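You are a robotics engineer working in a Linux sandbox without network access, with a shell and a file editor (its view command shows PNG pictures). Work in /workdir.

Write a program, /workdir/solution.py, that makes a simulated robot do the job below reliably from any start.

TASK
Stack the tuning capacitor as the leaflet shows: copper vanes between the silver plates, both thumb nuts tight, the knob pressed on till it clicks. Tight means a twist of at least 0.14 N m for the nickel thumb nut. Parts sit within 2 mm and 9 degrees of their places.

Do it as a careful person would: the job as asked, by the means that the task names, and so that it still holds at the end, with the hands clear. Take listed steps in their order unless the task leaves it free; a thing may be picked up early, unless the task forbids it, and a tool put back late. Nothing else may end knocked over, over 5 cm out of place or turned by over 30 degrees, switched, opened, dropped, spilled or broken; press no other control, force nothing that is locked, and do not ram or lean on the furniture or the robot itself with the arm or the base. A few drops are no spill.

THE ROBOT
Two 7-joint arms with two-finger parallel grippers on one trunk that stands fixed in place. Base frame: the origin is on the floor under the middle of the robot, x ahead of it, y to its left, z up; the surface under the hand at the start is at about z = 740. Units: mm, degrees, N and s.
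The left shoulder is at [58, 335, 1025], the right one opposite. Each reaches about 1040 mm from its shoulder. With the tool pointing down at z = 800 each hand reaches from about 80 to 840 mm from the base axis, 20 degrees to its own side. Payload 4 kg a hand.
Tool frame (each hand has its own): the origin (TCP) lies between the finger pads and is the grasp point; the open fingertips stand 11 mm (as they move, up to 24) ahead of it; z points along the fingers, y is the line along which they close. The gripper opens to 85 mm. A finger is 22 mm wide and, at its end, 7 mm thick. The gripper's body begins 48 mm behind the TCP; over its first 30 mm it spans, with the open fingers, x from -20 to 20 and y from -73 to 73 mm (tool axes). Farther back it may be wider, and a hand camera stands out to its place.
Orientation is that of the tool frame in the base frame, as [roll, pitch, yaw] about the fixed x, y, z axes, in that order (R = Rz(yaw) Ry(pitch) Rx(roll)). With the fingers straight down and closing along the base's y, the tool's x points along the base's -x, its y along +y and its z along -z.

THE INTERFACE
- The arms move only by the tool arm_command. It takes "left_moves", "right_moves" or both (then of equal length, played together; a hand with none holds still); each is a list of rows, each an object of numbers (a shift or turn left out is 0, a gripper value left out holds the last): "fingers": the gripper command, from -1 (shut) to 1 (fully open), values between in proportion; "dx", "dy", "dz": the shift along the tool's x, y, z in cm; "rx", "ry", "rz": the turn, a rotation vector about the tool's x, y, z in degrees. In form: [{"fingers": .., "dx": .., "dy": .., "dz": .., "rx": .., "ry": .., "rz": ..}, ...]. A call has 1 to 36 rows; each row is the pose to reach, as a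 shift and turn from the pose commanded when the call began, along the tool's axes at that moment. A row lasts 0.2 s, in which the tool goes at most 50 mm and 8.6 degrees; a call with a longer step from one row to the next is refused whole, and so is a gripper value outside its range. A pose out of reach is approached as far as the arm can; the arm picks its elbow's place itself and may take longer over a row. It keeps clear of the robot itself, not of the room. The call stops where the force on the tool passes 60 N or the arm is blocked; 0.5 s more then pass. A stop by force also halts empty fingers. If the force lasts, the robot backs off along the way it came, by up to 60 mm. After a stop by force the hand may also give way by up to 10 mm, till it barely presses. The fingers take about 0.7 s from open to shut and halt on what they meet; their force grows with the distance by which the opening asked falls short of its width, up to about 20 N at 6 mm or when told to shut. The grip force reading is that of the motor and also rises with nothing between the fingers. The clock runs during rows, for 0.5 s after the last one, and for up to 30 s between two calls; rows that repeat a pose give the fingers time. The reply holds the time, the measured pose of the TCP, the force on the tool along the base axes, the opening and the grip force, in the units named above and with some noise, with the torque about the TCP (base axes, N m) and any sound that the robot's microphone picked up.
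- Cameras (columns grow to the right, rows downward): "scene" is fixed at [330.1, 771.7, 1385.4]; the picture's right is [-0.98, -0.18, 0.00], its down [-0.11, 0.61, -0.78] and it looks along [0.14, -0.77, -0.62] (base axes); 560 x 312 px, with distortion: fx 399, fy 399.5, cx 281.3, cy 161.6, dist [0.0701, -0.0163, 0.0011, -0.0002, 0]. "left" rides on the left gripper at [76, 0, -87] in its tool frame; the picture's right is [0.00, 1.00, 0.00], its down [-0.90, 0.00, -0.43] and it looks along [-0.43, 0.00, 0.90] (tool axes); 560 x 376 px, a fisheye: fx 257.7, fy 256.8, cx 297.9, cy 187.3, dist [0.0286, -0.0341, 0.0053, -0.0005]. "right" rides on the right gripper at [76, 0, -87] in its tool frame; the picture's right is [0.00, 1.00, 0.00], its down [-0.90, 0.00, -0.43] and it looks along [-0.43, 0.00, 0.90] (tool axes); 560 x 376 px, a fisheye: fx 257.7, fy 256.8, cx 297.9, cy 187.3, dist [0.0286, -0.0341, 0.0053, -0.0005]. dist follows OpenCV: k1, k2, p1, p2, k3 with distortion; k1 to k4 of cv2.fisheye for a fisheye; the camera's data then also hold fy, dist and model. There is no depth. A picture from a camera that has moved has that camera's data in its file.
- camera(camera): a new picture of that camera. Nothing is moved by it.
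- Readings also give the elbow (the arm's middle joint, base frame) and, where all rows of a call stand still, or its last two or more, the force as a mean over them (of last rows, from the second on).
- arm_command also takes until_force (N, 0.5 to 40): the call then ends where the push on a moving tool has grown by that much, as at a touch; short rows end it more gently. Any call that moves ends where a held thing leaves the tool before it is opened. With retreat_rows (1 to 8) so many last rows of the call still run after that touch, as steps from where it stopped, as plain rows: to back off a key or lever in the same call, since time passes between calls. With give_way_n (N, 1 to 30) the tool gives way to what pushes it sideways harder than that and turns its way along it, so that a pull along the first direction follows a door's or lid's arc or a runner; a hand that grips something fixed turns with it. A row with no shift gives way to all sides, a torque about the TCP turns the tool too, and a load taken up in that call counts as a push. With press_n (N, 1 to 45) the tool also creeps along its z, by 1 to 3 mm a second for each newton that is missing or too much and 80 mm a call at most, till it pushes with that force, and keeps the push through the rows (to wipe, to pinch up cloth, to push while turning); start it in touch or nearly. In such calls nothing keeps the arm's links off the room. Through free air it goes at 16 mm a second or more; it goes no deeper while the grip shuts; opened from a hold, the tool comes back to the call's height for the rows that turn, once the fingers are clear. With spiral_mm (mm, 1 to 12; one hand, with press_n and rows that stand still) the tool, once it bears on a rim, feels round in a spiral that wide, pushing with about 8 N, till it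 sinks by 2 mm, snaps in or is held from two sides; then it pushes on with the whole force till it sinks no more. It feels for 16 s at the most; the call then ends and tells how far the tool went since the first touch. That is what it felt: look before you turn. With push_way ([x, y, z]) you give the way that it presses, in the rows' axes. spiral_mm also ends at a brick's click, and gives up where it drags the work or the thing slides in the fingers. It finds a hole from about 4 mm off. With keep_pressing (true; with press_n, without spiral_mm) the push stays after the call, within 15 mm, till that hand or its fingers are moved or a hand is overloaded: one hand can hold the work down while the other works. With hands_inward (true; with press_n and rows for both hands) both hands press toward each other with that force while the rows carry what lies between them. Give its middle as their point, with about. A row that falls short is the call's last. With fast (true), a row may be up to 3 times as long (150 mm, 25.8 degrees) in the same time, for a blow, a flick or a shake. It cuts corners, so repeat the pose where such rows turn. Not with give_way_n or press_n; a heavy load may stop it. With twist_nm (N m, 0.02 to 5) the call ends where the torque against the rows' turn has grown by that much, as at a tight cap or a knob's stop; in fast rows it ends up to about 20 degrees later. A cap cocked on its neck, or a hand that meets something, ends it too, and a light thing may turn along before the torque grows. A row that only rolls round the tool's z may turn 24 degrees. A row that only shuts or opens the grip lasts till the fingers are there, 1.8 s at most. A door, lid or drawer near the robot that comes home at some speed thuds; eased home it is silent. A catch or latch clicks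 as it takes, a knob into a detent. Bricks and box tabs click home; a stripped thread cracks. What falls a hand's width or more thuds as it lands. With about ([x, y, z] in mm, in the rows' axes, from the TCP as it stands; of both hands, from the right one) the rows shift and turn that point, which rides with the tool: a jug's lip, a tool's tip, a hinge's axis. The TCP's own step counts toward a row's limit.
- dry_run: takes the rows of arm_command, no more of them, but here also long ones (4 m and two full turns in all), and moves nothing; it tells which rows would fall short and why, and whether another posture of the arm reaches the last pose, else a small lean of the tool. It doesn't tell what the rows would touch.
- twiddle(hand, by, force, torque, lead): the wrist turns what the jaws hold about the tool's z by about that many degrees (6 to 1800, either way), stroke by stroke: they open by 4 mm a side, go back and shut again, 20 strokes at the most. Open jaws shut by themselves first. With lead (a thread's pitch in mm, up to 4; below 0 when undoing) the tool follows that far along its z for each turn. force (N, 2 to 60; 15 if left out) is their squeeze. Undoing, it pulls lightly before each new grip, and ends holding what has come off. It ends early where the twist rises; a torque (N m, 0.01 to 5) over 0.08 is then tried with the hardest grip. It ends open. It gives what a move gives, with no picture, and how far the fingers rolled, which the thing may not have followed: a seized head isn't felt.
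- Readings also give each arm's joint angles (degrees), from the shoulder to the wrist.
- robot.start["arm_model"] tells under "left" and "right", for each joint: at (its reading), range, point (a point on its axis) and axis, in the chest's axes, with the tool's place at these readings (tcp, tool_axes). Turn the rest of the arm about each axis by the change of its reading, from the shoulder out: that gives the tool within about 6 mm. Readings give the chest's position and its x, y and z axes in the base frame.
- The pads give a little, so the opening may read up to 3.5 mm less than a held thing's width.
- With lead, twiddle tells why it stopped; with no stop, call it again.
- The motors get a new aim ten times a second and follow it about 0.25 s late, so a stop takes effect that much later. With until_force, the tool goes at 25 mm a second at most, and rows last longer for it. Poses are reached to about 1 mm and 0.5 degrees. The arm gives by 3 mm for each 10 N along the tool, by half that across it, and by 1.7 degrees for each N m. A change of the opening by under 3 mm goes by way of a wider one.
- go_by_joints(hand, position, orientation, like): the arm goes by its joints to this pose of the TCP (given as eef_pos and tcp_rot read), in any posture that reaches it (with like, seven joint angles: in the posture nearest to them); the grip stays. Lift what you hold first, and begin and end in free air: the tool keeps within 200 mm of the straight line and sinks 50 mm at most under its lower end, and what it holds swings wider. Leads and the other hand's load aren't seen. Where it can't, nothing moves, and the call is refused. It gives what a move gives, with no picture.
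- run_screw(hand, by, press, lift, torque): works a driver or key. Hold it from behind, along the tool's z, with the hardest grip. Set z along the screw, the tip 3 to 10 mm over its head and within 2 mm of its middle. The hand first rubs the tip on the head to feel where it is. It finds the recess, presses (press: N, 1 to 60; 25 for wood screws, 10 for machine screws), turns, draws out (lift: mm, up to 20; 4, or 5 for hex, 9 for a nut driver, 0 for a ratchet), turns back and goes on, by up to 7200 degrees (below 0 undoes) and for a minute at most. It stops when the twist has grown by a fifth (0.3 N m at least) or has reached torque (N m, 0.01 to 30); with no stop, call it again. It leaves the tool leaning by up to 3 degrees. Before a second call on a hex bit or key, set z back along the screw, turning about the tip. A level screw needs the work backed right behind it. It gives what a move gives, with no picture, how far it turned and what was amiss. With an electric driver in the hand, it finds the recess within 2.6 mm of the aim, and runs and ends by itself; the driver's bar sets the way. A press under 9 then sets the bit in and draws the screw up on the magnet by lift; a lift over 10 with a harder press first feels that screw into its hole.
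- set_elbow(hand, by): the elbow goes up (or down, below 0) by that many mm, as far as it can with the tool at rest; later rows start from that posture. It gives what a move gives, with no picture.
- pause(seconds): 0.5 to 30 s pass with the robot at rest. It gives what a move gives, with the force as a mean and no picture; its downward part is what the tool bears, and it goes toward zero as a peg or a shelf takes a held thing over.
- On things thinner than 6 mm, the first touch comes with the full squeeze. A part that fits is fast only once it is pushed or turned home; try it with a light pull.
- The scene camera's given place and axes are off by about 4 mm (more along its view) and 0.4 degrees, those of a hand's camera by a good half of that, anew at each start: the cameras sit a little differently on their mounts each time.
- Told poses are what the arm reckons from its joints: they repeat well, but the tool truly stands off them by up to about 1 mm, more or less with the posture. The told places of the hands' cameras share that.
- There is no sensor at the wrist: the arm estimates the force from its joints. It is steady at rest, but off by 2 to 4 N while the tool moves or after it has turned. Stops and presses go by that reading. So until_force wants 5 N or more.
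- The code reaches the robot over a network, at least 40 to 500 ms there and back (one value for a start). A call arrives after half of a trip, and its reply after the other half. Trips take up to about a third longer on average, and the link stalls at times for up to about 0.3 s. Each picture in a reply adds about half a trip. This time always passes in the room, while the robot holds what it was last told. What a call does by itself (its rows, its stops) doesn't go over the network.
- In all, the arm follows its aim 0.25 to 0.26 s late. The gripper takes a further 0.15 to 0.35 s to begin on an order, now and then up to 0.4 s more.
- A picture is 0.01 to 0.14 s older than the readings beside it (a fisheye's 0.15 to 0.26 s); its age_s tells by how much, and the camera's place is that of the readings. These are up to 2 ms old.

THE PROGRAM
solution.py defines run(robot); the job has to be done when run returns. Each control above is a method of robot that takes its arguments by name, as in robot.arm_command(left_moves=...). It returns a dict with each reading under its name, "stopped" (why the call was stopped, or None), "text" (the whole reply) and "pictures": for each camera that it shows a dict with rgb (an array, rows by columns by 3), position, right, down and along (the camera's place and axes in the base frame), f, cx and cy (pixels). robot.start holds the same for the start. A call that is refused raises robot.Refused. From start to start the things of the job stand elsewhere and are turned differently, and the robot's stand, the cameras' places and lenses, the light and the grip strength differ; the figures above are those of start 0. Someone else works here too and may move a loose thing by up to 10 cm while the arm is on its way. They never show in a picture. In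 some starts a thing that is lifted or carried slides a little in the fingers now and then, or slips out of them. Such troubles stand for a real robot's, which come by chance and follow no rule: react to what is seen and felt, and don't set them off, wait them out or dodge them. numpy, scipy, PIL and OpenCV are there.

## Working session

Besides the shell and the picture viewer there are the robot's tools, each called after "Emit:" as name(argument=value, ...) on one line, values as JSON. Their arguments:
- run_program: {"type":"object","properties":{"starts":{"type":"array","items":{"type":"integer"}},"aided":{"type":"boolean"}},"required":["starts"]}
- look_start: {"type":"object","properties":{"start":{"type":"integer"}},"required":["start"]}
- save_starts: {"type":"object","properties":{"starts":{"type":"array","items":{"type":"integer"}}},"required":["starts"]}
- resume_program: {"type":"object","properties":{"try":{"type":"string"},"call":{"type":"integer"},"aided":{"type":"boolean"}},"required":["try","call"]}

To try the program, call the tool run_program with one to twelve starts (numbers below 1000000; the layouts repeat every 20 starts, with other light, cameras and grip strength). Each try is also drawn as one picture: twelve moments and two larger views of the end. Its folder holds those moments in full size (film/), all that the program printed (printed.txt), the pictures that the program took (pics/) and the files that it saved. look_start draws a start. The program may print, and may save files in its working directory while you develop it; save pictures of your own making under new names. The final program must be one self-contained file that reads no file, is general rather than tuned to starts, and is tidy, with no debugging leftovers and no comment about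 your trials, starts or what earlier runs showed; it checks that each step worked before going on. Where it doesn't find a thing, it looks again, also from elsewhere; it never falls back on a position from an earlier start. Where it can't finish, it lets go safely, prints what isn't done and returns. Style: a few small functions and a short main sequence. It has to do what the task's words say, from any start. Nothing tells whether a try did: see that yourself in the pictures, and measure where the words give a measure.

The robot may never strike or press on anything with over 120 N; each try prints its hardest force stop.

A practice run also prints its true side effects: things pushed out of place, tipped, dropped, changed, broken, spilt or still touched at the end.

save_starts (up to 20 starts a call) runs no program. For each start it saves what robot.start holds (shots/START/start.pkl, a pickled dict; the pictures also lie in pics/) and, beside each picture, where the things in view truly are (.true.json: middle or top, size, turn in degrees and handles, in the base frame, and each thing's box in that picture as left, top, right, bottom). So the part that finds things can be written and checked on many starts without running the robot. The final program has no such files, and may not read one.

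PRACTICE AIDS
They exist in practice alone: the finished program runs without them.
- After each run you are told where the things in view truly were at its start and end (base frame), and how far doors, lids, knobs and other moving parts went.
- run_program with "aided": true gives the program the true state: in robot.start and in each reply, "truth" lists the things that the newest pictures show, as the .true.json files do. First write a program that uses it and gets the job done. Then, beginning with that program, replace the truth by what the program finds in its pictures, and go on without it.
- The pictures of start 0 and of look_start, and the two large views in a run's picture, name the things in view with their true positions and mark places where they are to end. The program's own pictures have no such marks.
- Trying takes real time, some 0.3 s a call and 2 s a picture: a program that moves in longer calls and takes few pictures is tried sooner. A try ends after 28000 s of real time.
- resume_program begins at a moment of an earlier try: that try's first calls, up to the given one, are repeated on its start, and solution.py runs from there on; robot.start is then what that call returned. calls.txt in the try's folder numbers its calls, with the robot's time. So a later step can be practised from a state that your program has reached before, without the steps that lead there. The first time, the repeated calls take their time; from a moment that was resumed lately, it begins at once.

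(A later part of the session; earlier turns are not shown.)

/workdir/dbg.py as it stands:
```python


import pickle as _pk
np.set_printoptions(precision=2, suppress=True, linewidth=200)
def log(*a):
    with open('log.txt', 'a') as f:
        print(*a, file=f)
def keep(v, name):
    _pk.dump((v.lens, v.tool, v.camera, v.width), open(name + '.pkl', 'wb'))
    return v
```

```bash
cd /workdir && cat src/plan.py src/job.py src/dbg.py build.py lg.py
```

```text
# ---------------------------------------------------------------- choosing a hold

PLAY, TRAVEL, TWIST = 8, 905.0, 0.2
BODY = [((-20, 20), (-67, 67), (-90, -48)), ((-38, 38), (-38, 38), (-130, -78)),
        ((-57, -28), (-30, 30), (-130, -86)), ((38, 97), (-30, 30), (-115, -82))]

Plan = namedtuple('Plan', 'cost arm grip width overlap goal drop')
NO_PLAN = Plan(np.inf, None, None, 0, 0, None, 0)


@lru_cache(None)
def gripper_points(width):
    """Points all over the gripper as it shuts on a width."""
    blocks = BODY + [((-half, half), side * np.array(ys), zs)
                     for w in (width, width + PLAY) for half, ys, zs in finger_blocks(w) for side in (1, -1)]
    grids = [np.meshgrid(*[np.linspace(a, b, int(abs(b - a) / 5) + 2) for a, b in (xs, ys)], np.linspace(*zs, 3))
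             for xs, ys, zs in blocks]
    return np.vstack([np.stack(grid, -1).reshape(-1, 3) for grid in grids])


def disc(radius):
    return cv2.getStructuringElement(cv2.MORPH_ELLIPSE, (2 * radius + 1, 2 * radius + 1))


class Relief:
    """How high things stand on the bench: the table, the mat, the wooden rails on it and the known things."""

    def __init__(self, views, mat, things):
        self.chart = chart = Chart(views, mat[:2, 3], 400, RAIL)
        self.off_mat = beyond(MAT_OUTLINE, mat, chart.places)
        wood = (self.off_mat < -5) & (chart.blue < np.median(chart.blue[self.off_mat < 0]) - 0.21)
        known = cv2.dilate(self.draw(things), disc(3)) > 0
        rails = cv2.morphologyEx(np.uint8(wood & ~known), cv2.MORPH_OPEN, disc(1)) > 0
        self.ground = np.select([rails, self.off_mat < 0], [RAIL, MAT], TABLE).astype(np.float32)
        self.spare = ~(rails | known) & (self.off_mat < -5)

    def draw(self, things):
        heights = np.zeros(self.off_mat.shape, np.float32)
        tops = [carry(P, np.c_[outline, np.full(len(outline), z)]) for kind, P in things for outline, z in kind.solids]
        for top in sorted(tops, key=lambda top: top[:, 2].max()):
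            cv2.fillPoly(heights, [np.int32(np.column_stack(self.chart.index(top)[::-1]))], top[:, 2].max())
        return heights

    def stand(self, things):
        """Put these things on the ground; near them and far off the mat the gripper is better not put."""
        self.heights = cv2.dilate(np.maximum(self.ground, self.draw(things)), disc(1))
        self.wary = np.maximum(cv2.GaussianBlur(cv2.dilate(self.heights, disc(3)), (0, 0), 1.5),
                               TABLE + np.minimum(2 * (self.off_mat - 18), 90))

    def clearance(self, T, width):
        """How far the gripper must rise from a pose to be clear, and how crowded it is then."""
        points = carry(T, gripper_points(width))
        cells = self.chart.index(points)
        rise = max(0.0, np.max(self.heights[cells] + 0.6 - points[:, 2]))
        return rise, np.sqrt(np.clip(self.wary[cells] - points[:, 2] - rise, 0, 10).sum()) / 25

    def free_spots(self, radius):
        room = cv2.distanceTransform(np.uint8(self.spare & (self.heights < MAT + 1)), cv2.DIST_L2, 5)
        for _ in range(3):
            cell = np.unravel_index(room.argmax(), room.shape)
            if room[cell] > radius:
                yield pose([*self.chart.places[cell], MAT])
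            room[np.linalg.norm(self.chart.places - self.chart.places[cell], axis=2) < 100] = 0


def strain(arm, T):
    """How awkward a tool pose and the way down to it are for an arm."""
    postures = [arm.posture(T), arm.posture(at_height(T, TRAVEL))]
    by_other_arm = np.linalg.norm(T[:2, 3] - arm.shoulder[:2] * (1, -1)) < 280
    if by_other_arm or not -0.5 < T[2, 0] < 0.86 or any(q is None for q in postures):
        return np.inf
    return 0.01 * (tilt_of(T) + sum(max(0, 35 - q[3], q[3] - 130) + (q[6] / 100) ** 4 for q in postures))


def holds(arms, relief, part):
    """All the ways to take a part where it lies, best first."""
    plans = []
    for hold, lean in product(part.kind.holds, (0, 10, -10, 20, -20)):
        dip = np.sin(np.radians(lean))
        for y, aside, heading in product(hold.ys, (0, 5, -5, 8, -8) if hold.width < 15 else (0,), hold.headings):
            grip = pose([hold.x, y, hold.deepest + 11 * abs(dip)], turn('z', heading)) @ pose([aside, 0, 0], downward(0, lean))
            grip = grip @ pose([0, 0, -fingertips(hold.width)])
            strains = [strain(arm, part.pose @ grip) + 0.4 * arms.index(arm) for arm in arms]
            if min(strains) < np.inf:
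                rise, crowd = relief.clearance(part.pose @ grip, hold.width)
                overlap = hold.top - hold.deepest - rise - 11 * abs(dip) + aside * dip
                cost = 6 / max(overlap, 0.1) + crowd + 0.008 * aside ** 2 + 0.005 * abs(y)
                plans += [Plan(cost + extra, arm, raised(grip, rise), hold.width, overlap, None, 0)
                          for arm, extra in zip(arms, strains) if extra < np.inf and overlap > 0.5]
    return sorted(plans, key=lambda plan: plan.cost)


def best_plan(relief, takes, goals, most_drop):
    """Of the ways to take a part, the one that also brings it best to one of the goals, or a little above it."""
    best = NO_PLAN
    for take in takes[:80]:
        for goal in goals:
            cost = take.cost + (strain(take.arm, goal @ take.grip) if take.cost < best.cost else np.inf)
            if cost < best.cost:
                drop, crowd = relief.clearance(goal @ take.grip, take.width)
                cost += 0.03 * drop + 0.5 * crowd
                if drop <= most_drop and cost < best.cost:
                    best = take._replace(cost=cost, goal=goal, drop=drop)
    return best


def tip_under(kind):
    """The height of the tip that a kind of part goes over first."""
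    return SHAFT_TOP if kind in (VANE, TOP, KNOB) else ROD_TOP


def plan_seating(arms, relief, part, S):
    if part.kind is LYING:
        return NO_PLAN
    goals = [turned(S, yaw) for yaw in ALL_ROUND] if part.kind.round else [S]
    most_drop = max(MAT + tip_under(part.kind) - 10 - S[2, 3], 1)
    return best_plan(relief, holds(arms, relief, part), goals, most_drop)


def plan_move(arms, relief, part, S, direct):
    """A plan to lay a part where it can be taken better: a plate along its rails, a spacer on its end, or to a free spot."""
    kind, P = part
    takes, choices = holds(arms, relief, part), []
    spots = [turned(spot, yaw) for spot in relief.free_spots(kind.radius + 10) for yaw in range(0, 360, 30)]
    if kind in (PLATE, TOP):
        shifted = [P @ pose(way) for way in ([(0, 17, 0), (0, -17, 0)] if kind is PLATE else [(14, 0, 0), (-14, 0, 0)])]
        better = [Q for Q in shifted if plan_seating(arms, relief, Part(kind, Q), S).overlap > direct.overlap + 2]
        choices.append((takes, better, 1))
    if kind is LYING:
        tipped = [pose([0, 0, 8], turn('y', angle)) @ pose([0, 0, -6.5]) for angle in (56, -56)]
        across = [take for take in takes if abs(take.grip[1, 1]) > 0.99]
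        choices.append((across, [spot @ T for spot in spots for T in tipped], 0.5))
    if direct.arm is None:
        choices.append((takes, spots, 8 if kind in (PLATE, TOP) else 1))
    plans = (best_plan(relief, *choice) for choice in choices)
    return next((plan for plan in plans if plan.arm), None)


def plan_for(arms, relief, part, S):
    """The next thing to do with a part: (plan, whether it brings the part to its seat)."""
    direct, hold = plan_seating(arms, relief, part, S), part.kind.holds[0]
    move = plan_move(arms, relief, part, S, direct) if direct.overlap < 0.55 * (hold.top - hold.deepest) else None
    return (move, False) if move else (direct, True)


def laid(kind, goal):
    """A part as it comes to rest when let go at a goal."""
    if kind is LYING and tilt_of(goal) > 40:
        middle = carry(goal, [0, 0, 6.5]) - 7 * np.sign(goal[2, 0]) * goal[:3, 0]
        return Part(SPACER, pose([*middle[:2], MAT]))
    return Part(kind, goal)


# ---------------------------------------------------------------- the work

Held = namedtuple('Held', 'kind pose width origin')


def lookout(arm, spot, height):
    """A tool pose whose camera looks down on a spot, or on the nearest place that the arm can."""
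    for share in np.linspace(0, 1, 21):
        T = pose([0, 0, height], downward(180, -15))
        T[:2, 3] = (1 - share) * np.array(spot) + share * np.array([520, 100]) - carry(T, [76, 0, -87])[:2]
        if arm.posture(T) is not None:
            return T


def camera_over(T):
    """The tool pose that brings the camera to where the fingers were."""
    return at_height(T @ pose([-76, 0, 0]), T[2, 3])


class Job:
    def __init__(self, robot):
        self.robot = robot
        self.arms = [Arm(robot, 'left'), Arm(robot, 'right')]
        self.arm = self.held = self.frame = None
        self.todo, self.stack, self.parts, self.surveys = list(leaflet()), [], [], 0

    # -- moving

    def use(self, arm):
        """Park the other arm."""
        if arm is not self.arm:
            self.arms.sort(key=lambda other: other is not arm)
            self.withdraw(self.arms[1])
            self.arm = arm

    def rise(self, arm):
        if arm.aim[2, 3] < TRAVEL - 5:
            arm.move(raised(arm.aim, 10), step=5)
            arm.move(at_height(arm.aim, TRAVEL))

    def withdraw(self, arm):
        self.rise(arm)
        arm.travel(arm.park)

    def check_hold(self):
        if self.held and self.arm.width < self.held.width - 3:
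            kind, self.held = self.held.kind, None
            raise Mishap(f'the {kind.name} slipped out of the fingers')

    def go_above(self, T):
        self.rise(self.arm)
        self.check_hold()
        self.arm.travel(at_height(T, max(TRAVEL, T[2, 3])))
        self.check_hold()

    def look_from(self, T):
        self.arm.move(T, rest=2)
        self.check_hold()
        return self.arm.look()

    def view_at(self, T):
        self.go_above(T)
        return self.look_from(self.arm.aim)

    # -- looking

    def frame_edges(self):
        return FRAME.edges if self.stack else np.vstack([FRAME.edges, COLLAR_EDGES])

    def calibrate(self):
        """Find how the hand camera sits on its mount, from views of the frame from all round."""
        arm = self.arm
        away = np.degrees(np.arctan2(*(self.frame[:2, 3] - arm.shoulder[:2])[::-1]))
        poses = [pose([*self.frame[:2, 3], TRAVEL], downward(away + heading)) for heading in (45, 135, 225, 315)]
        views = [self.view_at(T) for T in poses if arm.posture(T) is not None]
        if len(views) > 2:
            views.append(self.look_from(camera_over(arm.aim)))
            F, share = fit(self.frame_edges(), views, self.frame, [5, 5, 0.05, 0, 0, 3],
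                           mount_spread=[3, 3, 3, 0.3, 0.3, 0.3], reaches=(8, 6, 5, 4, 3, 3, 2, 1.5, 1.5))
            log('calibrate', arm.side, twist(F), round(share, 2), twist(inv(views[0].told) @ views[0].camera))  # dev
            if share < 0.4:
                raise Mishap('the frame is not where it was')
            self.frame, arm.mount = F, inv(views[0].told) @ views[0].camera
        arm.calibrated = True

    def survey(self):
        """Find the mat, the frame and the loose parts, each time from other places."""
        self.use(next(arm for arm in self.arms if arm.side == 'left'))
        arm, aside = self.arm, 40 * circle(1, n=5)[2 * self.surveys % 5] * (self.surveys > 0)
        self.surveys += 1
        self.rise(arm)
        arm.fingers(85)
        mat = find_mat([self.view_at(lookout(arm, (520, 80) + 2 * aside, 1060))])
        if mat is None:
            raise Mishap('the mat was not found')
        spots = ((-100, 190), (-100, 0), (-100, -190), (120, -190), (120, 0), (120, 190))
        views = [self.view_at(lookout(arm, carry(mat, [*spot, 0])[:2] + aside, 930)) for spot in spots]
        self.frame = find_frame(views, mat, self.frame_edges())
        if self.frame is None:
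            raise Mishap('the frame was not found')
        if not arm.calibrated:
            self.calibrate()
        for view in views:
            view.camera = view.told @ arm.mount
        mat = fit(MAT_EDGES, views, mat, [6, 6, 0, 0, 0, 2], reaches=(10, 8) + WIDE)[0]
        self.parts = find_parts(views, mat, self.frame, Counter(step.kind for step in self.todo))
        self.relief = Relief(views, mat, self.things())

    def things(self):
        return [Part(FRAME, self.frame), *[Part(kind, self.frame @ seat) for kind, seat in self.stack], *self.parts]

    def refit_frame(self, views):
        F, share = best_of(fit(FRAME.edges, views, self.frame, [3, 3, 1, 0, 0, 2], reaches=r) for r in (NARROW, WIDE))
        log('  frame', twist(inv(self.frame) @ F), round(share, 2))  # dev
        if share < 0.35:
            raise Mishap('the frame is not where it was')
        self.frame = F

    def seated(self, kind, seat):
        """Look whether a part lies on its seat."""
        view, S = self.look_from(at_height(self.arm.aim, TRAVEL - 10)), self.frame @ seat
        P, share = fit(kind.edges, [view], S, [0.5, 0.5, 3, 0, 0, 0 if kind.round else 2])
        log('  seated', twist(inv(S) @ P), round(share, 2))  # dev
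        return share > 0.5 and abs(P[2, 3] - S[2, 3]) < 2.5

    # -- handling

    def ready(self, plan):
        if plan.arm is None:
            raise Mishap('a part lies where the fingers cannot take it')
        self.use(plan.arm)
        if not plan.arm.calibrated:
            self.calibrate()

    def inspect(self, part, plan):
        """Look at a part from above: the part as it is, and the view."""
        self.ready(plan)
        self.arm.fingers(85)
        view = self.view_at(part.pose @ plan.grip)
        seen, share = examine(SPACER if part.kind is LYING else part.kind, [view], [part.pose])
        log('  inspect', seen.kind.name, seen.kind is LYING, twist(inv(part.pose) @ seen.pose), round(share, 2))  # dev
        if share < 0.55:
            raise Mishap(f'the {part.kind.name} is not where it was')
        return seen, view

    def pick(self, part, plan, views):
        arm, (kind, P) = self.arm, part
        self.go_above(P @ plan.grip)
        arm.fingers(plan.width + PLAY)
        views = views + [self.look_from(raised(P @ plan.grip, 25))]
        P, share = fit(kind.edges, views, P, spread(kind, 3, 0.5), reaches=WIDE if kind is LYING else NARROW)
        log('  near', twist(inv(part.pose) @ P), round(share, 2))  # dev
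        if share < (0.25 if kind is LYING else 0.45):
            raise Mishap(f'the {kind.name} is not where it was')
        T = P @ plan.grip
        arm.move(raised(T, 14))
        arm.move(raised(T, -2.5 * (plan.overlap < 2)), step=2, until_force=6)
        if arm.tool[2, 3] > T[2, 3] + 2.5:
            raise Mishap(f'the fingers met something by the {kind.name}')
        if arm.stopped:
            arm.move(raised(arm.aim, 1))
        arm.fingers(0)
        if abs(arm.width - plan.width) > 4.5:
            raise Mishap(f'the fingers did not take the {kind.name}')
        H, share = fit(kind.edges, [arm.look()], inv(arm.tool) @ P, spread(kind, 2, 0.1), held=True)
        log('  held', twist(inv(P) @ arm.tool @ H), round(share, 2), 'width', arm.width)  # dev
        self.held = Held(kind, H, arm.width, arm.tool)

    def release(self):
        self.arm.fingers(self.arm.width + PLAY + 1)
        self.held = None
        self.rise(self.arm)

    def set_down(self, T):
        """Put the held part down, the tool ending at a pose or where the part touches."""
        arm = self.arm
        if np.abs(twist(inv(arm.aim) @ T)).max() < 25:
            arm.move(raised(arm.aim, 12), step=4)
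        else:
            self.go_above(T)
        arm.move(raised(T, 12))
        self.check_hold()
        arm.move(raised(T, -1), step=2, until_force=5)
        self.release()

    def settle(self, T):
        """Come to rest at a pose more exactly than a single move does."""
        for _ in range(4):
            self.arm.move(T, rest=1)
            if np.hypot(*(self.arm.tool[:2, 3] - T[:2, 3])) < 0.45:
                break
            self.arm.move(raised(T, 1.5))

    def refit_held(self, views):
        kind, H = self.held.kind, self.held.pose
        same, share = fit(kind.edges, views, H, [0.3, 0.3, 0.1, 0, 0, 0 if kind.round else 0.5], held=True)
        slid, better = fit(kind.edges, views, H, [0.3, 0.3, 3, 6, 6, 0 if kind.round else 2], held=True, reaches=(10, 8) + WIDE)
        log('  same', twist(inv(H) @ same), round(share, 2), 'slid', twist(inv(H) @ slid), round(better, 2))  # dev
        moved = np.linalg.norm(twist(inv(H) @ same)[:3]) > 0.6 or better > share + 0.1
        self.held = self.held._replace(pose=slid if moved else same)

    def thread(self, seat, drop):
        """Bring the held part over its rods or shaft and let it down to its seat."""
        arm, kind = self.arm, self.held.kind
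        tip = tip_under(kind)

        def tool(z):
            return self.frame @ at_height(seat, z) @ inv(self.held.pose)

        self.go_above(tool(tip + 15))
        for attempt in range(3):
            views = [self.look_from(T) for T in (camera_over(tool(tip + 22)), tool(tip + 22))]
            self.refit_frame(views)
            self.refit_held(views)
            arm.move(tool(tip + 8))
            self.settle(tool(tip + 2.5))
            arm.move(tool(tip - 8), step=0.8, until_force=6)
            self.check_hold()
            if arm.tool[2, 3] < tool(tip - 5)[2, 3]:
                break
            log('  BLOCKED at', arm.tool[2, 3] - tool(tip)[2, 3]); arm.look()  # dev
            arm.move(tool(tip + 22), step=5)
        else:
            raise Mishap(f'the {kind.name} does not go on')
        self.held = self.held._replace(origin=None)
        arm.clicked = False
        if kind is KNOB:
            arm.move(tool(seat[2, 3] - 3), step=0.8, until_force=10)
        else:
            arm.move(tool(seat[2, 3] + drop + 0.7), step=3, until_force=8)
        log('  down', arm.tool[2, 3] - tool(seat[2, 3])[2, 3], arm.stopped, arm.clicked)  # dev
        self.release()

    def tighten(self, seat):
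        """Run a nut down its rod till it is tight."""
        for _ in range(6):
            S = self.frame @ seat
            grips = [(arm, pose(S[:3, 3] + (2.5 + fingertips(22)) * UP, downward(h))) for arm in self.arms for h in ALL_ROUND]
            arm, T = min(grips, key=lambda g: strain(*g) + 0.4 * (g[0] is not self.arm))
            self.ready(NO_PLAN._replace(arm=arm))
            self.go_above(T)
            arm.fingers(22 + PLAY + 2)
            views = [self.look_from(V) for V in (camera_over(raised(T, 35)), raised(T, 35))]
            self.refit_frame(views)
            P, share = best_of(fit(NUT.edges, views, raised(self.frame @ seat, z), [0.5, 0.5, 3, 0, 0, 0]) for z in (0, 3, 6))
            log('  nut', twist(inv(self.frame @ seat) @ P), round(share, 2))  # dev
            if share < 0.45:
                raise Mishap('the thumb nut is not on its rod')
            T = pose(P[:3, 3] - S[:3, 3]) @ T
            self.settle(raised(T, 14))
            arm.move(T, step=3, until_force=8)
            reply = arm.read(self.robot.twiddle(hand=arm.side, by=1440, force=20, torque=TWIST, lead=1.0))
            log('  twiddle', reply['text'].split('\n')[-3:], arm.tool[2, 3] - T[2, 3])  # dev
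            tight = 'torque asked' in str(arm.stopped)
            self.rise(arm)
            if tight:
                return
        raise Mishap('the thumb nut does not come tight')

    def fetch(self, kind, seat):
        """Take up the handiest part of a kind so that it can go on its seat, moving it first if need be: its plan."""
        alike = [part for part in self.parts if part.kind.name == kind.name]
        if not alike:
            raise Mishap(f'no {kind.name} was found')
        part = min(alike, key=lambda part: np.linalg.norm(part.pose[:2, 3] - self.frame[:2, 3]))
        self.parts = [other for other in self.parts if other is not part]
        self.relief.stand(self.things())
        for _ in range(4):
            part, view = self.inspect(part, plan_for(self.arms, self.relief, part, self.frame @ seat)[0])
            plan, final = plan_for(self.arms, self.relief, part, self.frame @ seat)
            log('  plan', final, describe(plan, part.pose))  # dev
            if plan.arm is self.arm:
                self.pick(part, plan, [view])
                if final:
                    return plan
                self.set_down(plan.goal @ plan.grip)
                part = laid(part.kind, plan.goal)
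        raise Mishap(f'the {kind.name} cannot be taken well')

    def place(self, kind, seat):
        start = raised(seat, 5.5) if kind is NUT else seat
        plan = self.fetch(kind, start)
        self.thread(turned(start, yaw_of(inv(self.frame @ start) @ plan.goal) if kind.round else 0), plan.drop)
        if kind is NUT:
            self.tighten(seat)
        if not self.seated(kind, seat) or (kind is KNOB and not self.arm.clicked):
            raise Mishap(f'the {kind.name} is not on its seat')

    def let_go(self):
        """Put back what is held, and lift the hand."""
        if self.held and self.held.origin is not None:
            self.rise(self.arm)
            self.set_down(self.held.origin)
        elif self.arm and self.arm.aim[2, 3] < TRAVEL - 40:
            self.release()

    def do_next(self):
        """Do the leaflet's next step, looking round anew after each mishap: whether it is done."""
        kind, seat = self.todo[0]
        for attempt in range(6):
            log('STEP', len(self.stack), kind.name, attempt, self.arms[0].reply['t'])  # dev
            try:
                if attempt or not self.surveys:
                    self.let_go()
                    self.survey()
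                self.place(kind, seat)
                self.stack.append(self.todo.pop(0))
                return True
            except (Mishap, self.robot.Refused) as trouble:
                log('MISHAP', trouble, self.arms[0].reply['t'])  # dev
                print(f'Step {len(self.stack) + 1}: {trouble}')
        return False

    def finish(self):
        self.let_go()
        for arm in self.arms:
            self.withdraw(arm)


def run(robot):
    job = Job(robot)
    while job.todo and job.do_next():
        pass
    job.finish()
    print('Not done: ' + ', '.join(step.kind.name for step in job.todo) if job.todo else 'The capacitor is stacked.')


import pickle as _pk
np.set_printoptions(precision=2, suppress=True, linewidth=200)
_N = [0]
def log(*a):
    with open('log.txt', 'a') as f:
        print(*a, file=f)
    with open('trace.txt', 'a') as f:
        print(*a, file=f)
def trace(arm):
    r = arm.reply
    with open('trace.txt', 'a') as f:
        print('      .', r.get('t'), arm.side[0], arm.tool[:3, 3], 'w', arm.width, 'F', arm.force, r.get('stopped') or '', r.get('heard') or '', file=f)
def keep(v):
    _N[0] += 1
    _pk.dump((v.lens, v.tool, v.camera, v.width), open(f'v{_N[0]:03d}.pkl', 'wb'))
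    with open('trace.txt', 'a') as f:
        print('      view', _N[0], file=f)
def describe(p, P):
    if p.arm is None: return 'NONE'
    def hl(T): return f"h{np.degrees(np.arctan2(-T[1,0],-T[0,0])):.0f}/l{np.degrees(np.arcsin(-T[2,0])):.0f}"
    return f"{P[:3,3].round()} {p.arm.side[0]} c{p.cost:.1f} w{p.width} ov{p.overlap:.1f} at{carry(p.grip,[0,0,fingertips(p.width)])[:2].round()} {hl(P@p.grip)}>{hl(p.goal@p.grip)} drop{p.drop:.1f} v{_N[0]}"
import sys
s=''.join(open(f'src/{n}.py').read() for n in 'core vis parts chart plan job'.split())
if 'final' in sys.argv:
    s=''.join(l for l in s.splitlines(True) if not l.rstrip().endswith('# dev'))
else:
    s+=open('src/dbg.py').read()
    for extra in sys.argv[1:]: s+='\n'+open(extra).read()
open('solution.py','w').write(s); compile(s,'solution.py','exec'); print(len(s.splitlines()),'lines')
import sys,re
# lg.py run start [first last]: compact log
L=open(f'runs/{int(sys.argv[1]):03d}_start{sys.argv[2]}/log.txt').read().split('\n')
a,b=(int(sys.argv[3]),int(sys.argv[4])) if len(sys.argv)>3 else (0,99); st=0; out=''
for l in L:
    if l.startswith('STEP'): st=int(l.split()[1])
    if not a<=st<=b or (('found' in l or 'brassy' in l) and 'all' not in sys.argv): continue
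    l=re.sub(r'-?\d+\.\d\d+',lambda m:f'{float(m.group()):.2f}' if abs(float(m.group()))<1 else f'{float(m.group()):.1f}',l)
    l=re.sub(r'-?\b0\.(?![0-9])','0',l); l=re.sub(r' +',' ',l).replace('[ ','[').replace(' ]',']').replace(' 0 0 0]',']').replace('0.','.') if 0 else re.sub(r' +',' ',l).replace('[ ','[').replace(' ]',']').replace(' 0 0 0]',']')
    l=re.sub(r"'chest axes.*?\]\]', ",'',l).replace('the twist at the wrist rose to the ','').replace('fingers ','')
    l=l.replace(' False','').replace('silver ','').replace('copper ','')
    out+=('\n' if not l.startswith(' ') else ' |')+l
print(out)
```

```bash
cd /workdir; cat dev.py; cat t16.py; cat t18.py; ls runs; ls runs/013_start0 | head -20
```

```text
import pickle, numpy as np, cv2
np.set_printoptions(precision=2, suppress=True, linewidth=200)
def load(View, path, mount=None):
    lens, tool, cam, *w = pickle.load(open(path, 'rb'))
    v = View(lens, tool, w[0] if w else 85, np.eye(4))
    v = View(lens, tool, v.width, np.linalg.inv(v.told) @ cam if mount is None else mount); v.used = cam
    return v
def bgr(im): return np.ascontiguousarray(np.clip(im, 0, 255).astype(np.uint8)[:, :, ::-1])
def sheet(ims, cols, name):
    h = max(i.shape[0] for i in ims); w = max(i.shape[1] for i in ims)
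    ims = [cv2.copyMakeBorder(i, 0, h - i.shape[0] + 2, 0, w - i.shape[1] + 2, cv2.BORDER_CONSTANT) for i in ims]
    ims += [ims[0] * 0] * (-len(ims) % cols)
    cv2.imwrite(name, np.vstack([np.hstack(ims[i:i + cols]) for i in range(0, len(ims), cols)]))
def label(im, t):
    cv2.putText(im, str(t), (3, 13), 0, 0.45, (0, 0, 0), 3); cv2.putText(im, str(t), (3, 13), 0, 0.45, (0, 255, 255), 1); return im
def overlay(v, model, T, find_edges, carry, zoom=3, margin=12, reach=1.5, size=None, centre=None):
    pts, n, found, c, ok = find_edges(v, model, T, reach)
    px = v.project(carry(T, pts))
    if len(px) == 0: px = v.project(carry(T, model[:, :3])); found = px; c = np.zeros(len(px))
    lo = np.floor(px.min(0) - margin); hi = px.max(0) + margin
    if size: lo = np.floor(((lo + hi) / 2 if centre is None else centre) - np.array(size) / 2); hi = lo + size
    M = np.array([[zoom, 0, -lo[0] * zoom], [0, zoom, -lo[1] * zoom]], float)
    im = cv2.warpAffine(bgr(v.rgb), M, tuple(((hi - lo) * zoom).astype(int)), flags=cv2.INTER_CUBIC)
    for p, f, k in zip(px, found, c):
        good = k > 7 and np.linalg.norm(p - f) < 0.9
        cv2.circle(im, tuple(np.round((p - lo) * zoom * 8).astype(int)), 8, (0, 255, 0) if good else (0, 0, 255), -1, cv2.LINE_AA, 3)
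    return im
import pickle,time,glob,sys,json
from dev import *
for f in 'core vis parts chart'.split(): exec(open('src/'+f+'.py').read())
def truth(s):
    th=[]
    for f in glob.glob(f'shots/{s%20}/**/*.true.json',recursive=True):
        for t in json.load(open(f))['things']:
            if not any(t['name']==u['name'] and t['centre']==u['centre'] for u in th): th.append(t)
    return th
rows=[]
def log(*a): rows.append(a)
VS=pickle.load(open('vs.pkl','rb'))
def scene(s):
    vs=[View(*a) for a in VS[s]]
    M=find_mat([load(View,f'runs/012_start{s}/001_over.pkl')]); M=fit(MAT_EDGES,vs,M,[6,6,0,0,0,2],reaches=(10,8)+WIDE)[0]
    F=find_frame(vs,M,np.vstack([FRAME.edges,COLLAR_EDGES]))
    return vs,M,F,find_parts(vs,M,F,Counter(p.kind for p in leaflet()))
if __name__=='__main__':
  out={}
  for s in VS:
    rows.clear(); t=time.time(); vs,M,F,parts=scene(s)
    br=[round(float(r[1]),2) for r in rows if 'brassy' in r[0]]; rows[:]=[r for r in rows if 'brassy' not in r[0]]
    out[s]=(M,F,[([PLATE,VANE,TOP,KNOB,NUT,SPACER,LYING].index(p.kind),p.pose) for p in parts])
    print(s,round(time.time()-t),'mat',rows[0][2],'frame',rows[1][2],[sum(p.kind is k for p in parts) for k in (PLATE,VANE,TOP,KNOB,NUT,SPACER,LYING)],'rej',sum(r[5]<=.55 for r in rows[2:]),'min',min(r[5] for r in rows[2:] if r[5]>.55),'minscore',min(r[4] for r in rows[2:] if r[5]>.55 and r[1]=='spacer'),br)
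    for t in truth(s):
        if t['name']=='brass spacer':
            p=min((p for p in parts if p.kind in (SPACER,LYING)),key=lambda p:np.linalg.norm(p.pose[:2,3]-t['centre'][:2]))
            d=carry(p.pose,[0,0,p.kind.solids[0][1]/2])-t['centre']
            if np.abs(d).max()>1.6 or (t['tilt']==90)!=(p.kind is LYING) or t['tilt']==90: print('    truth',t['centre'],t['tilt'],d.round(1),p.kind is LYING,round((yaw_of(p.pose)-t['yaw'])%180-90))
  pickle.dump(out,open('sc.pkl','wb'))
from t16 import *
exec(open('src/plan.py').read())
import types
def trace(a): pass
st=pickle.load(open('shots/0/start.pkl','rb'))
rb=types.SimpleNamespace(start=st); L,R=Arm(rb,'left'),Arm(rb,'right')
SC=pickle.load(open('sc.pkl','rb')); K=[PLATE,VANE,TOP,KNOB,NUT,SPACER,LYING]
def desc(p,P):
    if p is None or p.arm is None: return 'NONE'
    def hl(T): return f"h{np.degrees(np.arctan2(-T[1,0],-T[0,0])):.0f}/l{np.degrees(np.arcsin(-T[2,0])):.0f}"
    return f"{p.arm.side[0]} c{p.cost:.1f} w{p.width} ov{p.overlap:.1f} at{carry(p.grip,[0,0,fingertips(p.width)])[:2].round()} {hl(P@p.grip)}>{hl(p.goal@p.grip)} drop{p.drop:.1f}"
if __name__=='__main__':
 for s in map(int,sys.argv[2:]):
    M,F,parts=SC[s]; parts=[Part(K[i],P) for i,P in parts]; vs=[View(*a) for a in VS[s]]
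    rel=Relief(vs,M,[(FRAME,F)]+parts); stack=[]; t=time.time(); print('start',s)
    for kind,seat in leaflet():
        part=min((p for p in parts if p.kind.name==kind.name),key=lambda p:np.linalg.norm(p.pose[:2,3]-F[:2,3])); parts=[p for p in parts if p is not part]
        rel.stand([(FRAME,F)]+parts+stack); S=F@(raised(seat,5.5) if kind is NUT else seat)
        if 0: cv2.imwrite('v/p1.png',np.clip((rel.heights[::-1,::-1]-735)*7,0,255)[150:650,50:750])
        txt=''; odd=False
        for i in range(3):
            p,final=plan_for([L,R],rel,part,S)
            if final: break
            txt+=f'{part.pose[:2,3].round()} MOVE '+desc(p,part.pose)+' | '; odd|=kind not in (PLATE,TOP) or p.overlap<4
            part=laid(part.kind,p.goal)
        if sys.argv[1]=='all' or odd or p.cost>3 or p.overlap<6: print(' ',kind.name[:6],txt or part.pose[:3,3].round(),desc(p,part.pose)[:60])
        stack.append(Part(kind,F@seat))
    print('  t',round(time.time()-t))
002_start18
003_start0
004_start0
005_start0
005_start20
006_start0
007_start0
008_start0
009_start0
010_start0
011_start0
012_start10
012_start13
012_start14
012_start15
012_start16
012_start18
012_start2
012_start3
012_start6
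012_start9
013_start0
013_start18
013_start2
013_start3
calls.txt
film
film.png
log.txt
pics
printed.txt
solution.py
trace.txt
v001.pkl
v002.pkl
v003.pkl
v004.pkl
v005.pkl
v006.pkl
v007.pkl
v008.pkl
v009.pkl
v010.pkl
v011.pkl
v012.pkl
```

View /workdir/start0/pics/000_scene.png

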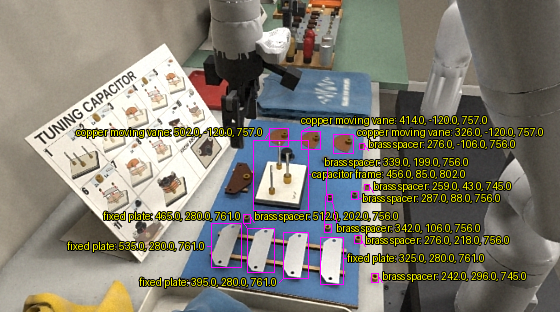

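```bash
cd /workdir && nproc && for s in 0 3 18; do echo == $s; python lg.py 13 $s 16 18 | cut -c1-2500; done
```

```text
2
== 0

STEP 16 thumb nut 0 1060.6 | inspect thumb nut [-0.47 0.14 0] 0.95 | plan True [363. -27. 751.] l c0.5 w22 ov11.0 at[0 0] h135/l0>h150/l0 drop0.0 v134 | near [-0.11 -0.19 -0.12] 0.86 | held [0.21 0 0] 0.74 width 21.1 | frame [0.33 0.23 -0.04 0 0 0.03] 0.73 | same [0.06 0.06 0] 0.48 slid [0 -0.02 0.54 4.6 4.5 0] 0.37 | BLOCKED at -1.6 | frame [0.12 0.09 -0.06] 0.69 | same [-0.05 0.1 0.01] 0.25 slid [0.03 0 -1.9 1.3 1.6 0] 0.67 | BLOCKED at -3.3 | frame [-0.42 -0.21 -0.39 0 0 -0.05] 0.76 | same [0.17 -0.27 -0.03] 0.67 slid [0 0.01 -0.51 0.5 0.11 0] 0.67 | BLOCKED at -3.7
MISHAP the thumb nut does not go on 1128.4
STEP 16 thumb nut 1 1128.4
frame [457.0 85.2 751. 0 0 0.17] 0.67 | inspect thumb nut [-0.2 0.27 0] 0.9 | plan True [365. -28. 751.] l c0.5 w22 ov11.0 at[0 0] h135/l0>h150/l0 drop0.0 v153 | near [-0.02 -0.17 -0.15] 0.83 | held [0.06 0.51 0] 0.75 width 21.1 | frame [-0.35 -0.02 0.4 0 0 0.05] 0.73 | same [-0.01 0.17 0.02] 0.71 slid [0.02 0 0.28 -0.2 0.53 0] 0.71 | BLOCKED at -3.6 | frame [-0.15 0.01 -0.16 0 0 0.01] 0.74 | same [-0.04 -0.03 0] 0.69 slid [0.01 0.01 0.4 0.81 0.46 0] 0.66 | down -0.67 None | frame [0.27 0.2 -0.11 0 0 -0.18] 0.75 | nut [0.17 0.06 5.7] 0.86 | twiddle ['rolled: 930.0', 'strokes: 6'] -1.6 | frame [-0.24 0.1 0.09 0 0 0.13] 0.75 | nut [-0.05 -0.14 3.2] 0.89 | twiddle ['rolled: 930.0', 'strokes: 6'] -2.1 | frame [-0.1 -0.13 0.07 0 0 0.08] 0.75 | nut [0.02 -0.18 0.63] 0.9 | twiddle ['rolled: 686.0', 'strokes: 8', 'stopped: torque asked for'] -0.25 | seated [0.23 -0.18 0.21] 0.86
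STEP 17 thumb nut 0 1484.4 | inspect thumb nut [-0.29 0.45 0] 0.9 | plan True [307. -27. 751.] l c0.5 w22 ov11.0 at[0 0] h120/l0>h150/l0 drop0.0 v168 | near [0.1 -0.09 -0.18] 0.83 | held [0.03 0.5 0] 0.74 width 22.0 | frame [-0.23 0.26 -0.05 0 0 0.02] 0.76 | same [0.23 0.15 0] 0.54 slid [0.07 0.05 0.2 -0.2 1.6 0] 0.53 | down 1.1 None | frame [0.01 -0.11 -0.02 0 0 -0.04] 0.77 | nut [0.06 -0.23 6.1] 0.73 | twiddle ['rolled: 930.0', 'strokes: 6'] -1.1 | frame [-0.06 -0.01 -0.23 0 0 -0.04] 0.78 | nut [0.07 -0.08 3.4] 0.84 | twiddle ['rolled: 930.0', 'strokes: 6'] -2.6 | frame [-0.05 0.04 0.2 0 0 -0.01] 0.76 | nut [0.03 -0.13 0.81] 0.84 | twiddle ['rolled: 713.0', 'strokes: 8'] -0.15 | frame [0.21 -0.2 -0.08 0 0 -0.01] 0.8 | nut [0.06 -0.23 0.18] 0.72 | twiddle ['rolled: 451.0', 'strokes: 6', 'stopped: the grip shut on nothing'] -2.1 | frame [-1.7 -0.5 0.16 0 0 -0.35] 0.12
MISHAP the frame is not where it was 1884.7
STEP 17 thumb nut 1 1884.7
frame [447.8 77.4 751. 0 0 -9.1] 0.52
STEP 17 thumb nut 2 1921.1
frame [448.3 77.3 751. 0 0 -8.4] 0.64
STEP 17 thumb nut 3 1957.2
frame [447.5 77.5 751. 0 0 -8.6] 0.56
STEP 17 thumb nut 4 1993.3
frame [447.7 77.7 751. 0 0 -8.5] 0.55
STEP 17 thumb nut 5 2028.8
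frame [447.6 77.2 751. 0 0 -8.6] 0.56

== 3

STEP 16 thumb nut 0 915.8 | inspect thumb nut [-0.41 -0.2 0] 0.9 | plan True [363. -27. 751.] l c0.5 w22 ov11.0 at[0 0] h135/l0>h150/l0 drop0.0 v133 | near [0.01 0.11 0.07] 0.84 | held [-0.36 0.45 0] 0.72 width 21.2 | frame [-0.08 -0.6 -0.63 0 0 0.04] 0.79 | same [0.26 0.07 -0.01] 0.76 slid [0.04 0.03 -0.32 -1.1 0.61 0] 0.76 | down 0.86 None | frame [0.14 0.19 0.18 0 0 -0.09] 0.75 | nut [-0.08 0.06 6.0] 0.83 | twiddle ['rolled: 930.0', 'strokes: 6'] -2.9 | frame [-0.01 0.21 0.07 0 0 0.08] 0.77 | nut [-0.05 -0.05 3.6] 0.88 | twiddle ['rolled: 930.0', 'strokes: 6'] -2.8 | frame [0.01 -0.13 -0.15 0 0 0.06] 0.77 | nut [0.01 -0.05 1.6] 0.9 | twiddle ['rolled: 326.0', 'strokes: 4', 'stopped: torque asked for'] -0.10 | seated [-0.07 0.2 -1.1] 0.62
STEP 17 thumb nut 0 1159.3 | inspect thumb nut [-0.16 -0.23 0] 0.87 | plan True [323. -31. 751.] l c0.5 w22 ov11.0 at[0 0] h120/l0>h150/l0 drop0.0 v145 | near [-0.22 0.1 0.13] 0.85 | held [0.25 0.33 0] 0.68 width 22.1 | frame [-0.2 0.15 -0.37 0 0 0.09] 0.84 | same [0.05 0.25 0.01] 0.62 slid [0.06 0.04 0.09 -1.4 0.31 0] 0.64 | down 0.50 None | frame [0.05 -0.05 -0.19 0 0 0.06] 0.82 | nut [-0.02 -0.03 6.7] 0.73 | twiddle ['rolled: 930.0', 'strokes: 6'] -3.0 | frame [0.04 -0.16 0.27 0 0 0.05] 0.83 | nut [-0.11 -0.07 4.0] 0.77 | twiddle ['rolled: 930.0', 'strokes: 6'] -3.1 | frame [0.17 -0.01 -0.17 0 0 -0.03] 0.83 | nut [-0.04 -0.01 1.2] 0.77 | twiddle ['rolled: 352.0', 'strokes: 4', 'stopped: torque asked for'] -0.90 | seated [-0.07 0.31 -0.58] 0.77
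STEP 18 knob 0 1404.7 | inspect knob [-0.95 0.64 0] 0.8 | plan True [465. -33. 751.] l c0.5 w30 ov12.0 at[0 0] h135/l0>h150/l0 drop0.0 v157 | near [0.12 -0.19 0.56] 0.78 | held [0.23 -0.22 0.01] 0.69 width 29.9 | frame [0.31 -0.34 0.29 0 0 0.01] 0.76 | same [-0.11 -0.04 0.02] 0.56 slid [-0.03 -0.07 0.36 0.82 0.42 0] 0.55 | down 0.86 None True | seated [0.09 0.36 1.2] 0.57

== 18

STEP 16 thumb nut 0 1358.7 | inspect thumb nut [0.06 0.53 0] 0.96 | plan True [507. -26. 751.] l c0.5 w22 ov11.0 at[0 0] h135/l0>h152/l0 drop0.0 v156 | near [0 0 0.04] 0.49
MISHAP the did not take the thumb nut 1379.7
STEP 16 thumb nut 1 1379.7
frame [524.6 91.1 751. 0 0 -72.8] 0.67 | inspect thumb nut [-0.19 -0.13 0] 0.96 | plan True [555. -31. 751.] l c0.5 w22 ov11.0 at[0 0] h150/l0>h152/l0 drop0.0 v165 | near [0.13 0.16 0.11] 0.86 | held [0 0.09 0] 0.74 width 21.6 | frame [-0.17 -0.24 -0.05 0 0 0.04] 0.8 | same [0.03 -0.01 0] 0.69 slid [0 -0.02 -0.11 -0.28 -0.15 0] 0.69 | down 0.66 None | frame [0.17 0.04 0.53 0 0 -0.06] 0.79 | nut [0.24 0.22 6.3] 0.79 | twiddle ['rolled: 900.0', 'strokes: 6'] -1.8 | frame [0.25 0.15 -0.19 0 0 0.03] 0.81 | nut [0.18 0.15 3.7] 0.84 | twiddle ['rolled: 900.0', 'strokes: 6'] -2.5 | frame [0 0.14 -0.03 0 0 -0.04] 0.83 | nut [0.21 0.11 1.2] 0.81 | twiddle ['rolled: 374.0', 'strokes: 5', 'stopped: torque asked for'] -0.56 | seated [-0.04 0.06 -1.3] 0.61
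STEP 17 thumb nut 0 1685.5 | inspect thumb nut [-0.22 -0.01 0] 0.94 | plan True [513. -92. 751.] l c0.5 w22 ov11.0 at[0 0] h135/l0>h152/l0 drop0.0 v177 | near [0 0.01 0.08] 0.86 | held [-0.05 0.21 0] 0.7 width 21.6 | frame [0.03 0.17 -0.52 0 0 -0.08] 0.77 | same [0.11 -0.12 -0.02] 0.68 slid [-0.01 -0.03 -0.31 -0.36 0.11 0] 0.7 | down 0.91 None | frame [-0.14 -0.16 0.11 0 0 -0.05] 0.74 | nut [0.15 0.16 6.3] 0.82 | twiddle ['rolled: 920.0', 'strokes: 6'] -1.6 | frame [-0.07 0.02 -0.14 0 0 0.02] 0.76 | nut [0.17 0.12 3.8] 0.86 | twiddle ['rolled: 920.0', 'strokes: 6'] -1.4 | frame [0.12 -0.02 0.01 0 0 0.05] 0.76 | nut [0.11 0.17 1.8] 0.84 | twiddle ['rolled: 342.0', 'strokes: 4', 'stopped: torque asked for'] -0.94 | seated [0.09 0.09 -0.3] 0.7
STEP 18 knob 0 1946.4 | inspect knob [-0.23 0.42 0] 0.74 | plan True [665. -32. 751.] l c0.8 w30 ov10.1 at[0 0] h150/l-10>h152/l-10 drop0.0 v189 | near [0.12 -0.02 0.26] 0.76 | held [0.17 -0.25 0.01] 0.66 width 29.9 | frame [0.17 -0.15 -0.1 0 0 -0.09] 0.67 | same [-0.2 -0.02 0.01] 0.56 slid [0.02 -0.18 4.3 5.7 10.2 0] 0.67 | BLOCKED at -2.3 | frame [0.12 0.26 0.39 0 0 0.03] 0.66 | same [0.46 -0.1 0] 0.75 slid [0.45 -0.05 0.06 0.65 0.21 0] 0.76 | BLOCKED at -2.1 | frame [0.14 -0.11 -0.12 0 0 -0.01] 0.66 | same [0.12 -0.26 -0.01] 0.75 slid [0.09 -0.23 -0.16 0.52 0.2 0] 0.75 | BLOCKED at -2.8
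MISHAP the knob does not go on 2026.0
STEP 18 knob 1 2026.0
frame [524.8 91.1 751. 0 0 -73.0] 0.57 | inspect knob [-0.57 0.15 0] 0.79 | plan True [665. -32. 751.] l c0.8 w30 ov10.1 at[0 0] h150/l-10>h152/l-10 drop0.0 v208 | near [0.14 -0.17 0.16] 0.77 | held [0.25 0.08 0] 0.65 width 29.9 | frame [0.33 -0.25 -0.2 0 0 0.1] 0.66 | same [-0.24 0.18 0.02] 0.6 slid [0.09 -0.06 4.5 5.8 9.9 0] 0.68 | down 1.2 None True | seated [-0.24 0.13 1.4] 0.78
```

```bash
cd /workdir && grep -n twiddle runs/013_start3/calls.txt | cut -c1-400; grep -n twiddle runs/013_start0/calls.txt | cut -c1-400; head -c 1500 runs/013_start3/calls.txt; ls runs/013_start3/film; cat run4.py | head -70
```

```text
701:701 1024.0 s twiddle
712:712 1106.2 s twiddle
723:723 1156.0 s twiddle
764:764 1266.2 s twiddle
777:777 1350.0 s twiddle
790:790 1401.5 s twiddle
774:774 1302.1 s twiddle
785:785 1385.3 s twiddle
796:796 1480.5 s twiddle
839:839 1599.3 s twiddle
850:850 1683.1 s twiddle
861:861 1778.9 s twiddle
879:879 1871.0 s twiddle
1 11.2 s go_by_joints
2 12.0 s arm_command
3 21.8 s go_by_joints
4 23.0 s arm_command
5 23.1 s camera
6 27.1 s go_by_joints
7 28.3 s arm_command
8 28.4 s camera
9 31.4 s go_by_joints
10 32.6 s arm_command
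11 32.7 s camera
12 34.9 s go_by_joints
13 36.1 s arm_command
14 36.2 s camera
15 38.4 s go_by_joints
16 39.6 s arm_command
17 39.7 s camera
18 41.8 s go_by_joints
19 43.0 s arm_command
20 43.1 s camera
21 45.5 s go_by_joints
22 46.6 s arm_command
23 46.8 s camera
24 55.7 s go_by_joints
25 56.9 s arm_command
26 57.0 s camera
27 62.3 s go_by_joints
28 63.5 s arm_command
29 63.6 s camera
30 69.0 s go_by_joints
31 70.2 s arm_command
32 70.2 s camera
33 75.6 s go_by_joints
34 76.8 s arm_command
35 76.9 s camera
36 78.5 s arm_command
37 78.6 s camera
38 86.8 s arm_command
39 98.8 s go_by_joints
40 100.0 s arm_command
41 100.0 s camera
42 101.2 s go_by_joints
43 102.8 s arm_command
44 104.6 s arm_command
45 104.7 s camera
46 105.5 s arm_command
47 107.5 s arm_command
48 109.4 s arm_command
49 109.5 s camera
50 110.8 s arm_command
51 111.6 s arm_command
52 113.9 s arm_command
53 115.4 s arm_command
54 116.4 s arm_command
55 117.8 s arm_command
56 119.2 s arm_command
57 120.2 s go_by_joints
58 121.4 s arm_command
59 121.5 s camera
60 122.4 s go_by_joints
61 123.8 s arm_command
62 125.6 s arm_command
63 125.7 s camera
64 126.6 s arm_command
65 128.6 s arm_command
66 130.3 s arm_command
67 130.4 s camera
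68 131.5 s arm_command
69 132.9 s arm_command
70 135.0 s go_by_joints
71 136.6 s 00_0s.png
01_45s.png
02_111s.png
03_157s.png
04_221s.png
05_315s.png
06_484s.png
07_663s.png
08_816s.png
09_953s.png
10_1266s.png
11_1450s.png
MAT_SHAPE = box(165, 280)
def lookout(arm, spot, height, lean=-15):
    for share in np.linspace(0, 1, 21):
        T = pose([0, 0, height], downward(180, lean))
        T[:2, 3] = (1 - share) * np.array(spot) + share * np.array([520, 100 * arm.sign]) - carry(T, [76, 0, -87])[:2]
        if arm.posture(T) is not None:
            return T
def run(robot):
    L, R = Arm(robot, 'left'), Arm(robot, 'right')
    vs = [keep(View(robot.start['pictures'][a.side], a.tool, a.width, np.eye(4)), 'start_' + a.side) for a in (L, R)]
    R.travel(pose([380, -480, 1080], downward(90)))
    L.travel(lookout(L, (520, 80), 1060)); L.move(L.aim, rest=1); vs.append(snap(L, 'over'))
    c = Chart(vs[2:], (550, 50), 600, MAT, 4)
    M, k = next(c.peaks(*c.match(np.clip((c.blue + 0.04) / 0.18, 0, 1), MAT_SHAPE, 12, range(-90, 90, 2)), 0, 100))
    log(twist(M), k)
    for x, y in ((-100, 190), (-100, 0), (-100, -190), (120, -190), (120, 0), (120, 190)):
        T = lookout(L, carry(M, [x, y, 0])[:2], 930)
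        L.travel(T); L.move(T, rest=1); snap(L, 'sv'); log(T[:3, 3], L.joints, L.reply['t'])
```

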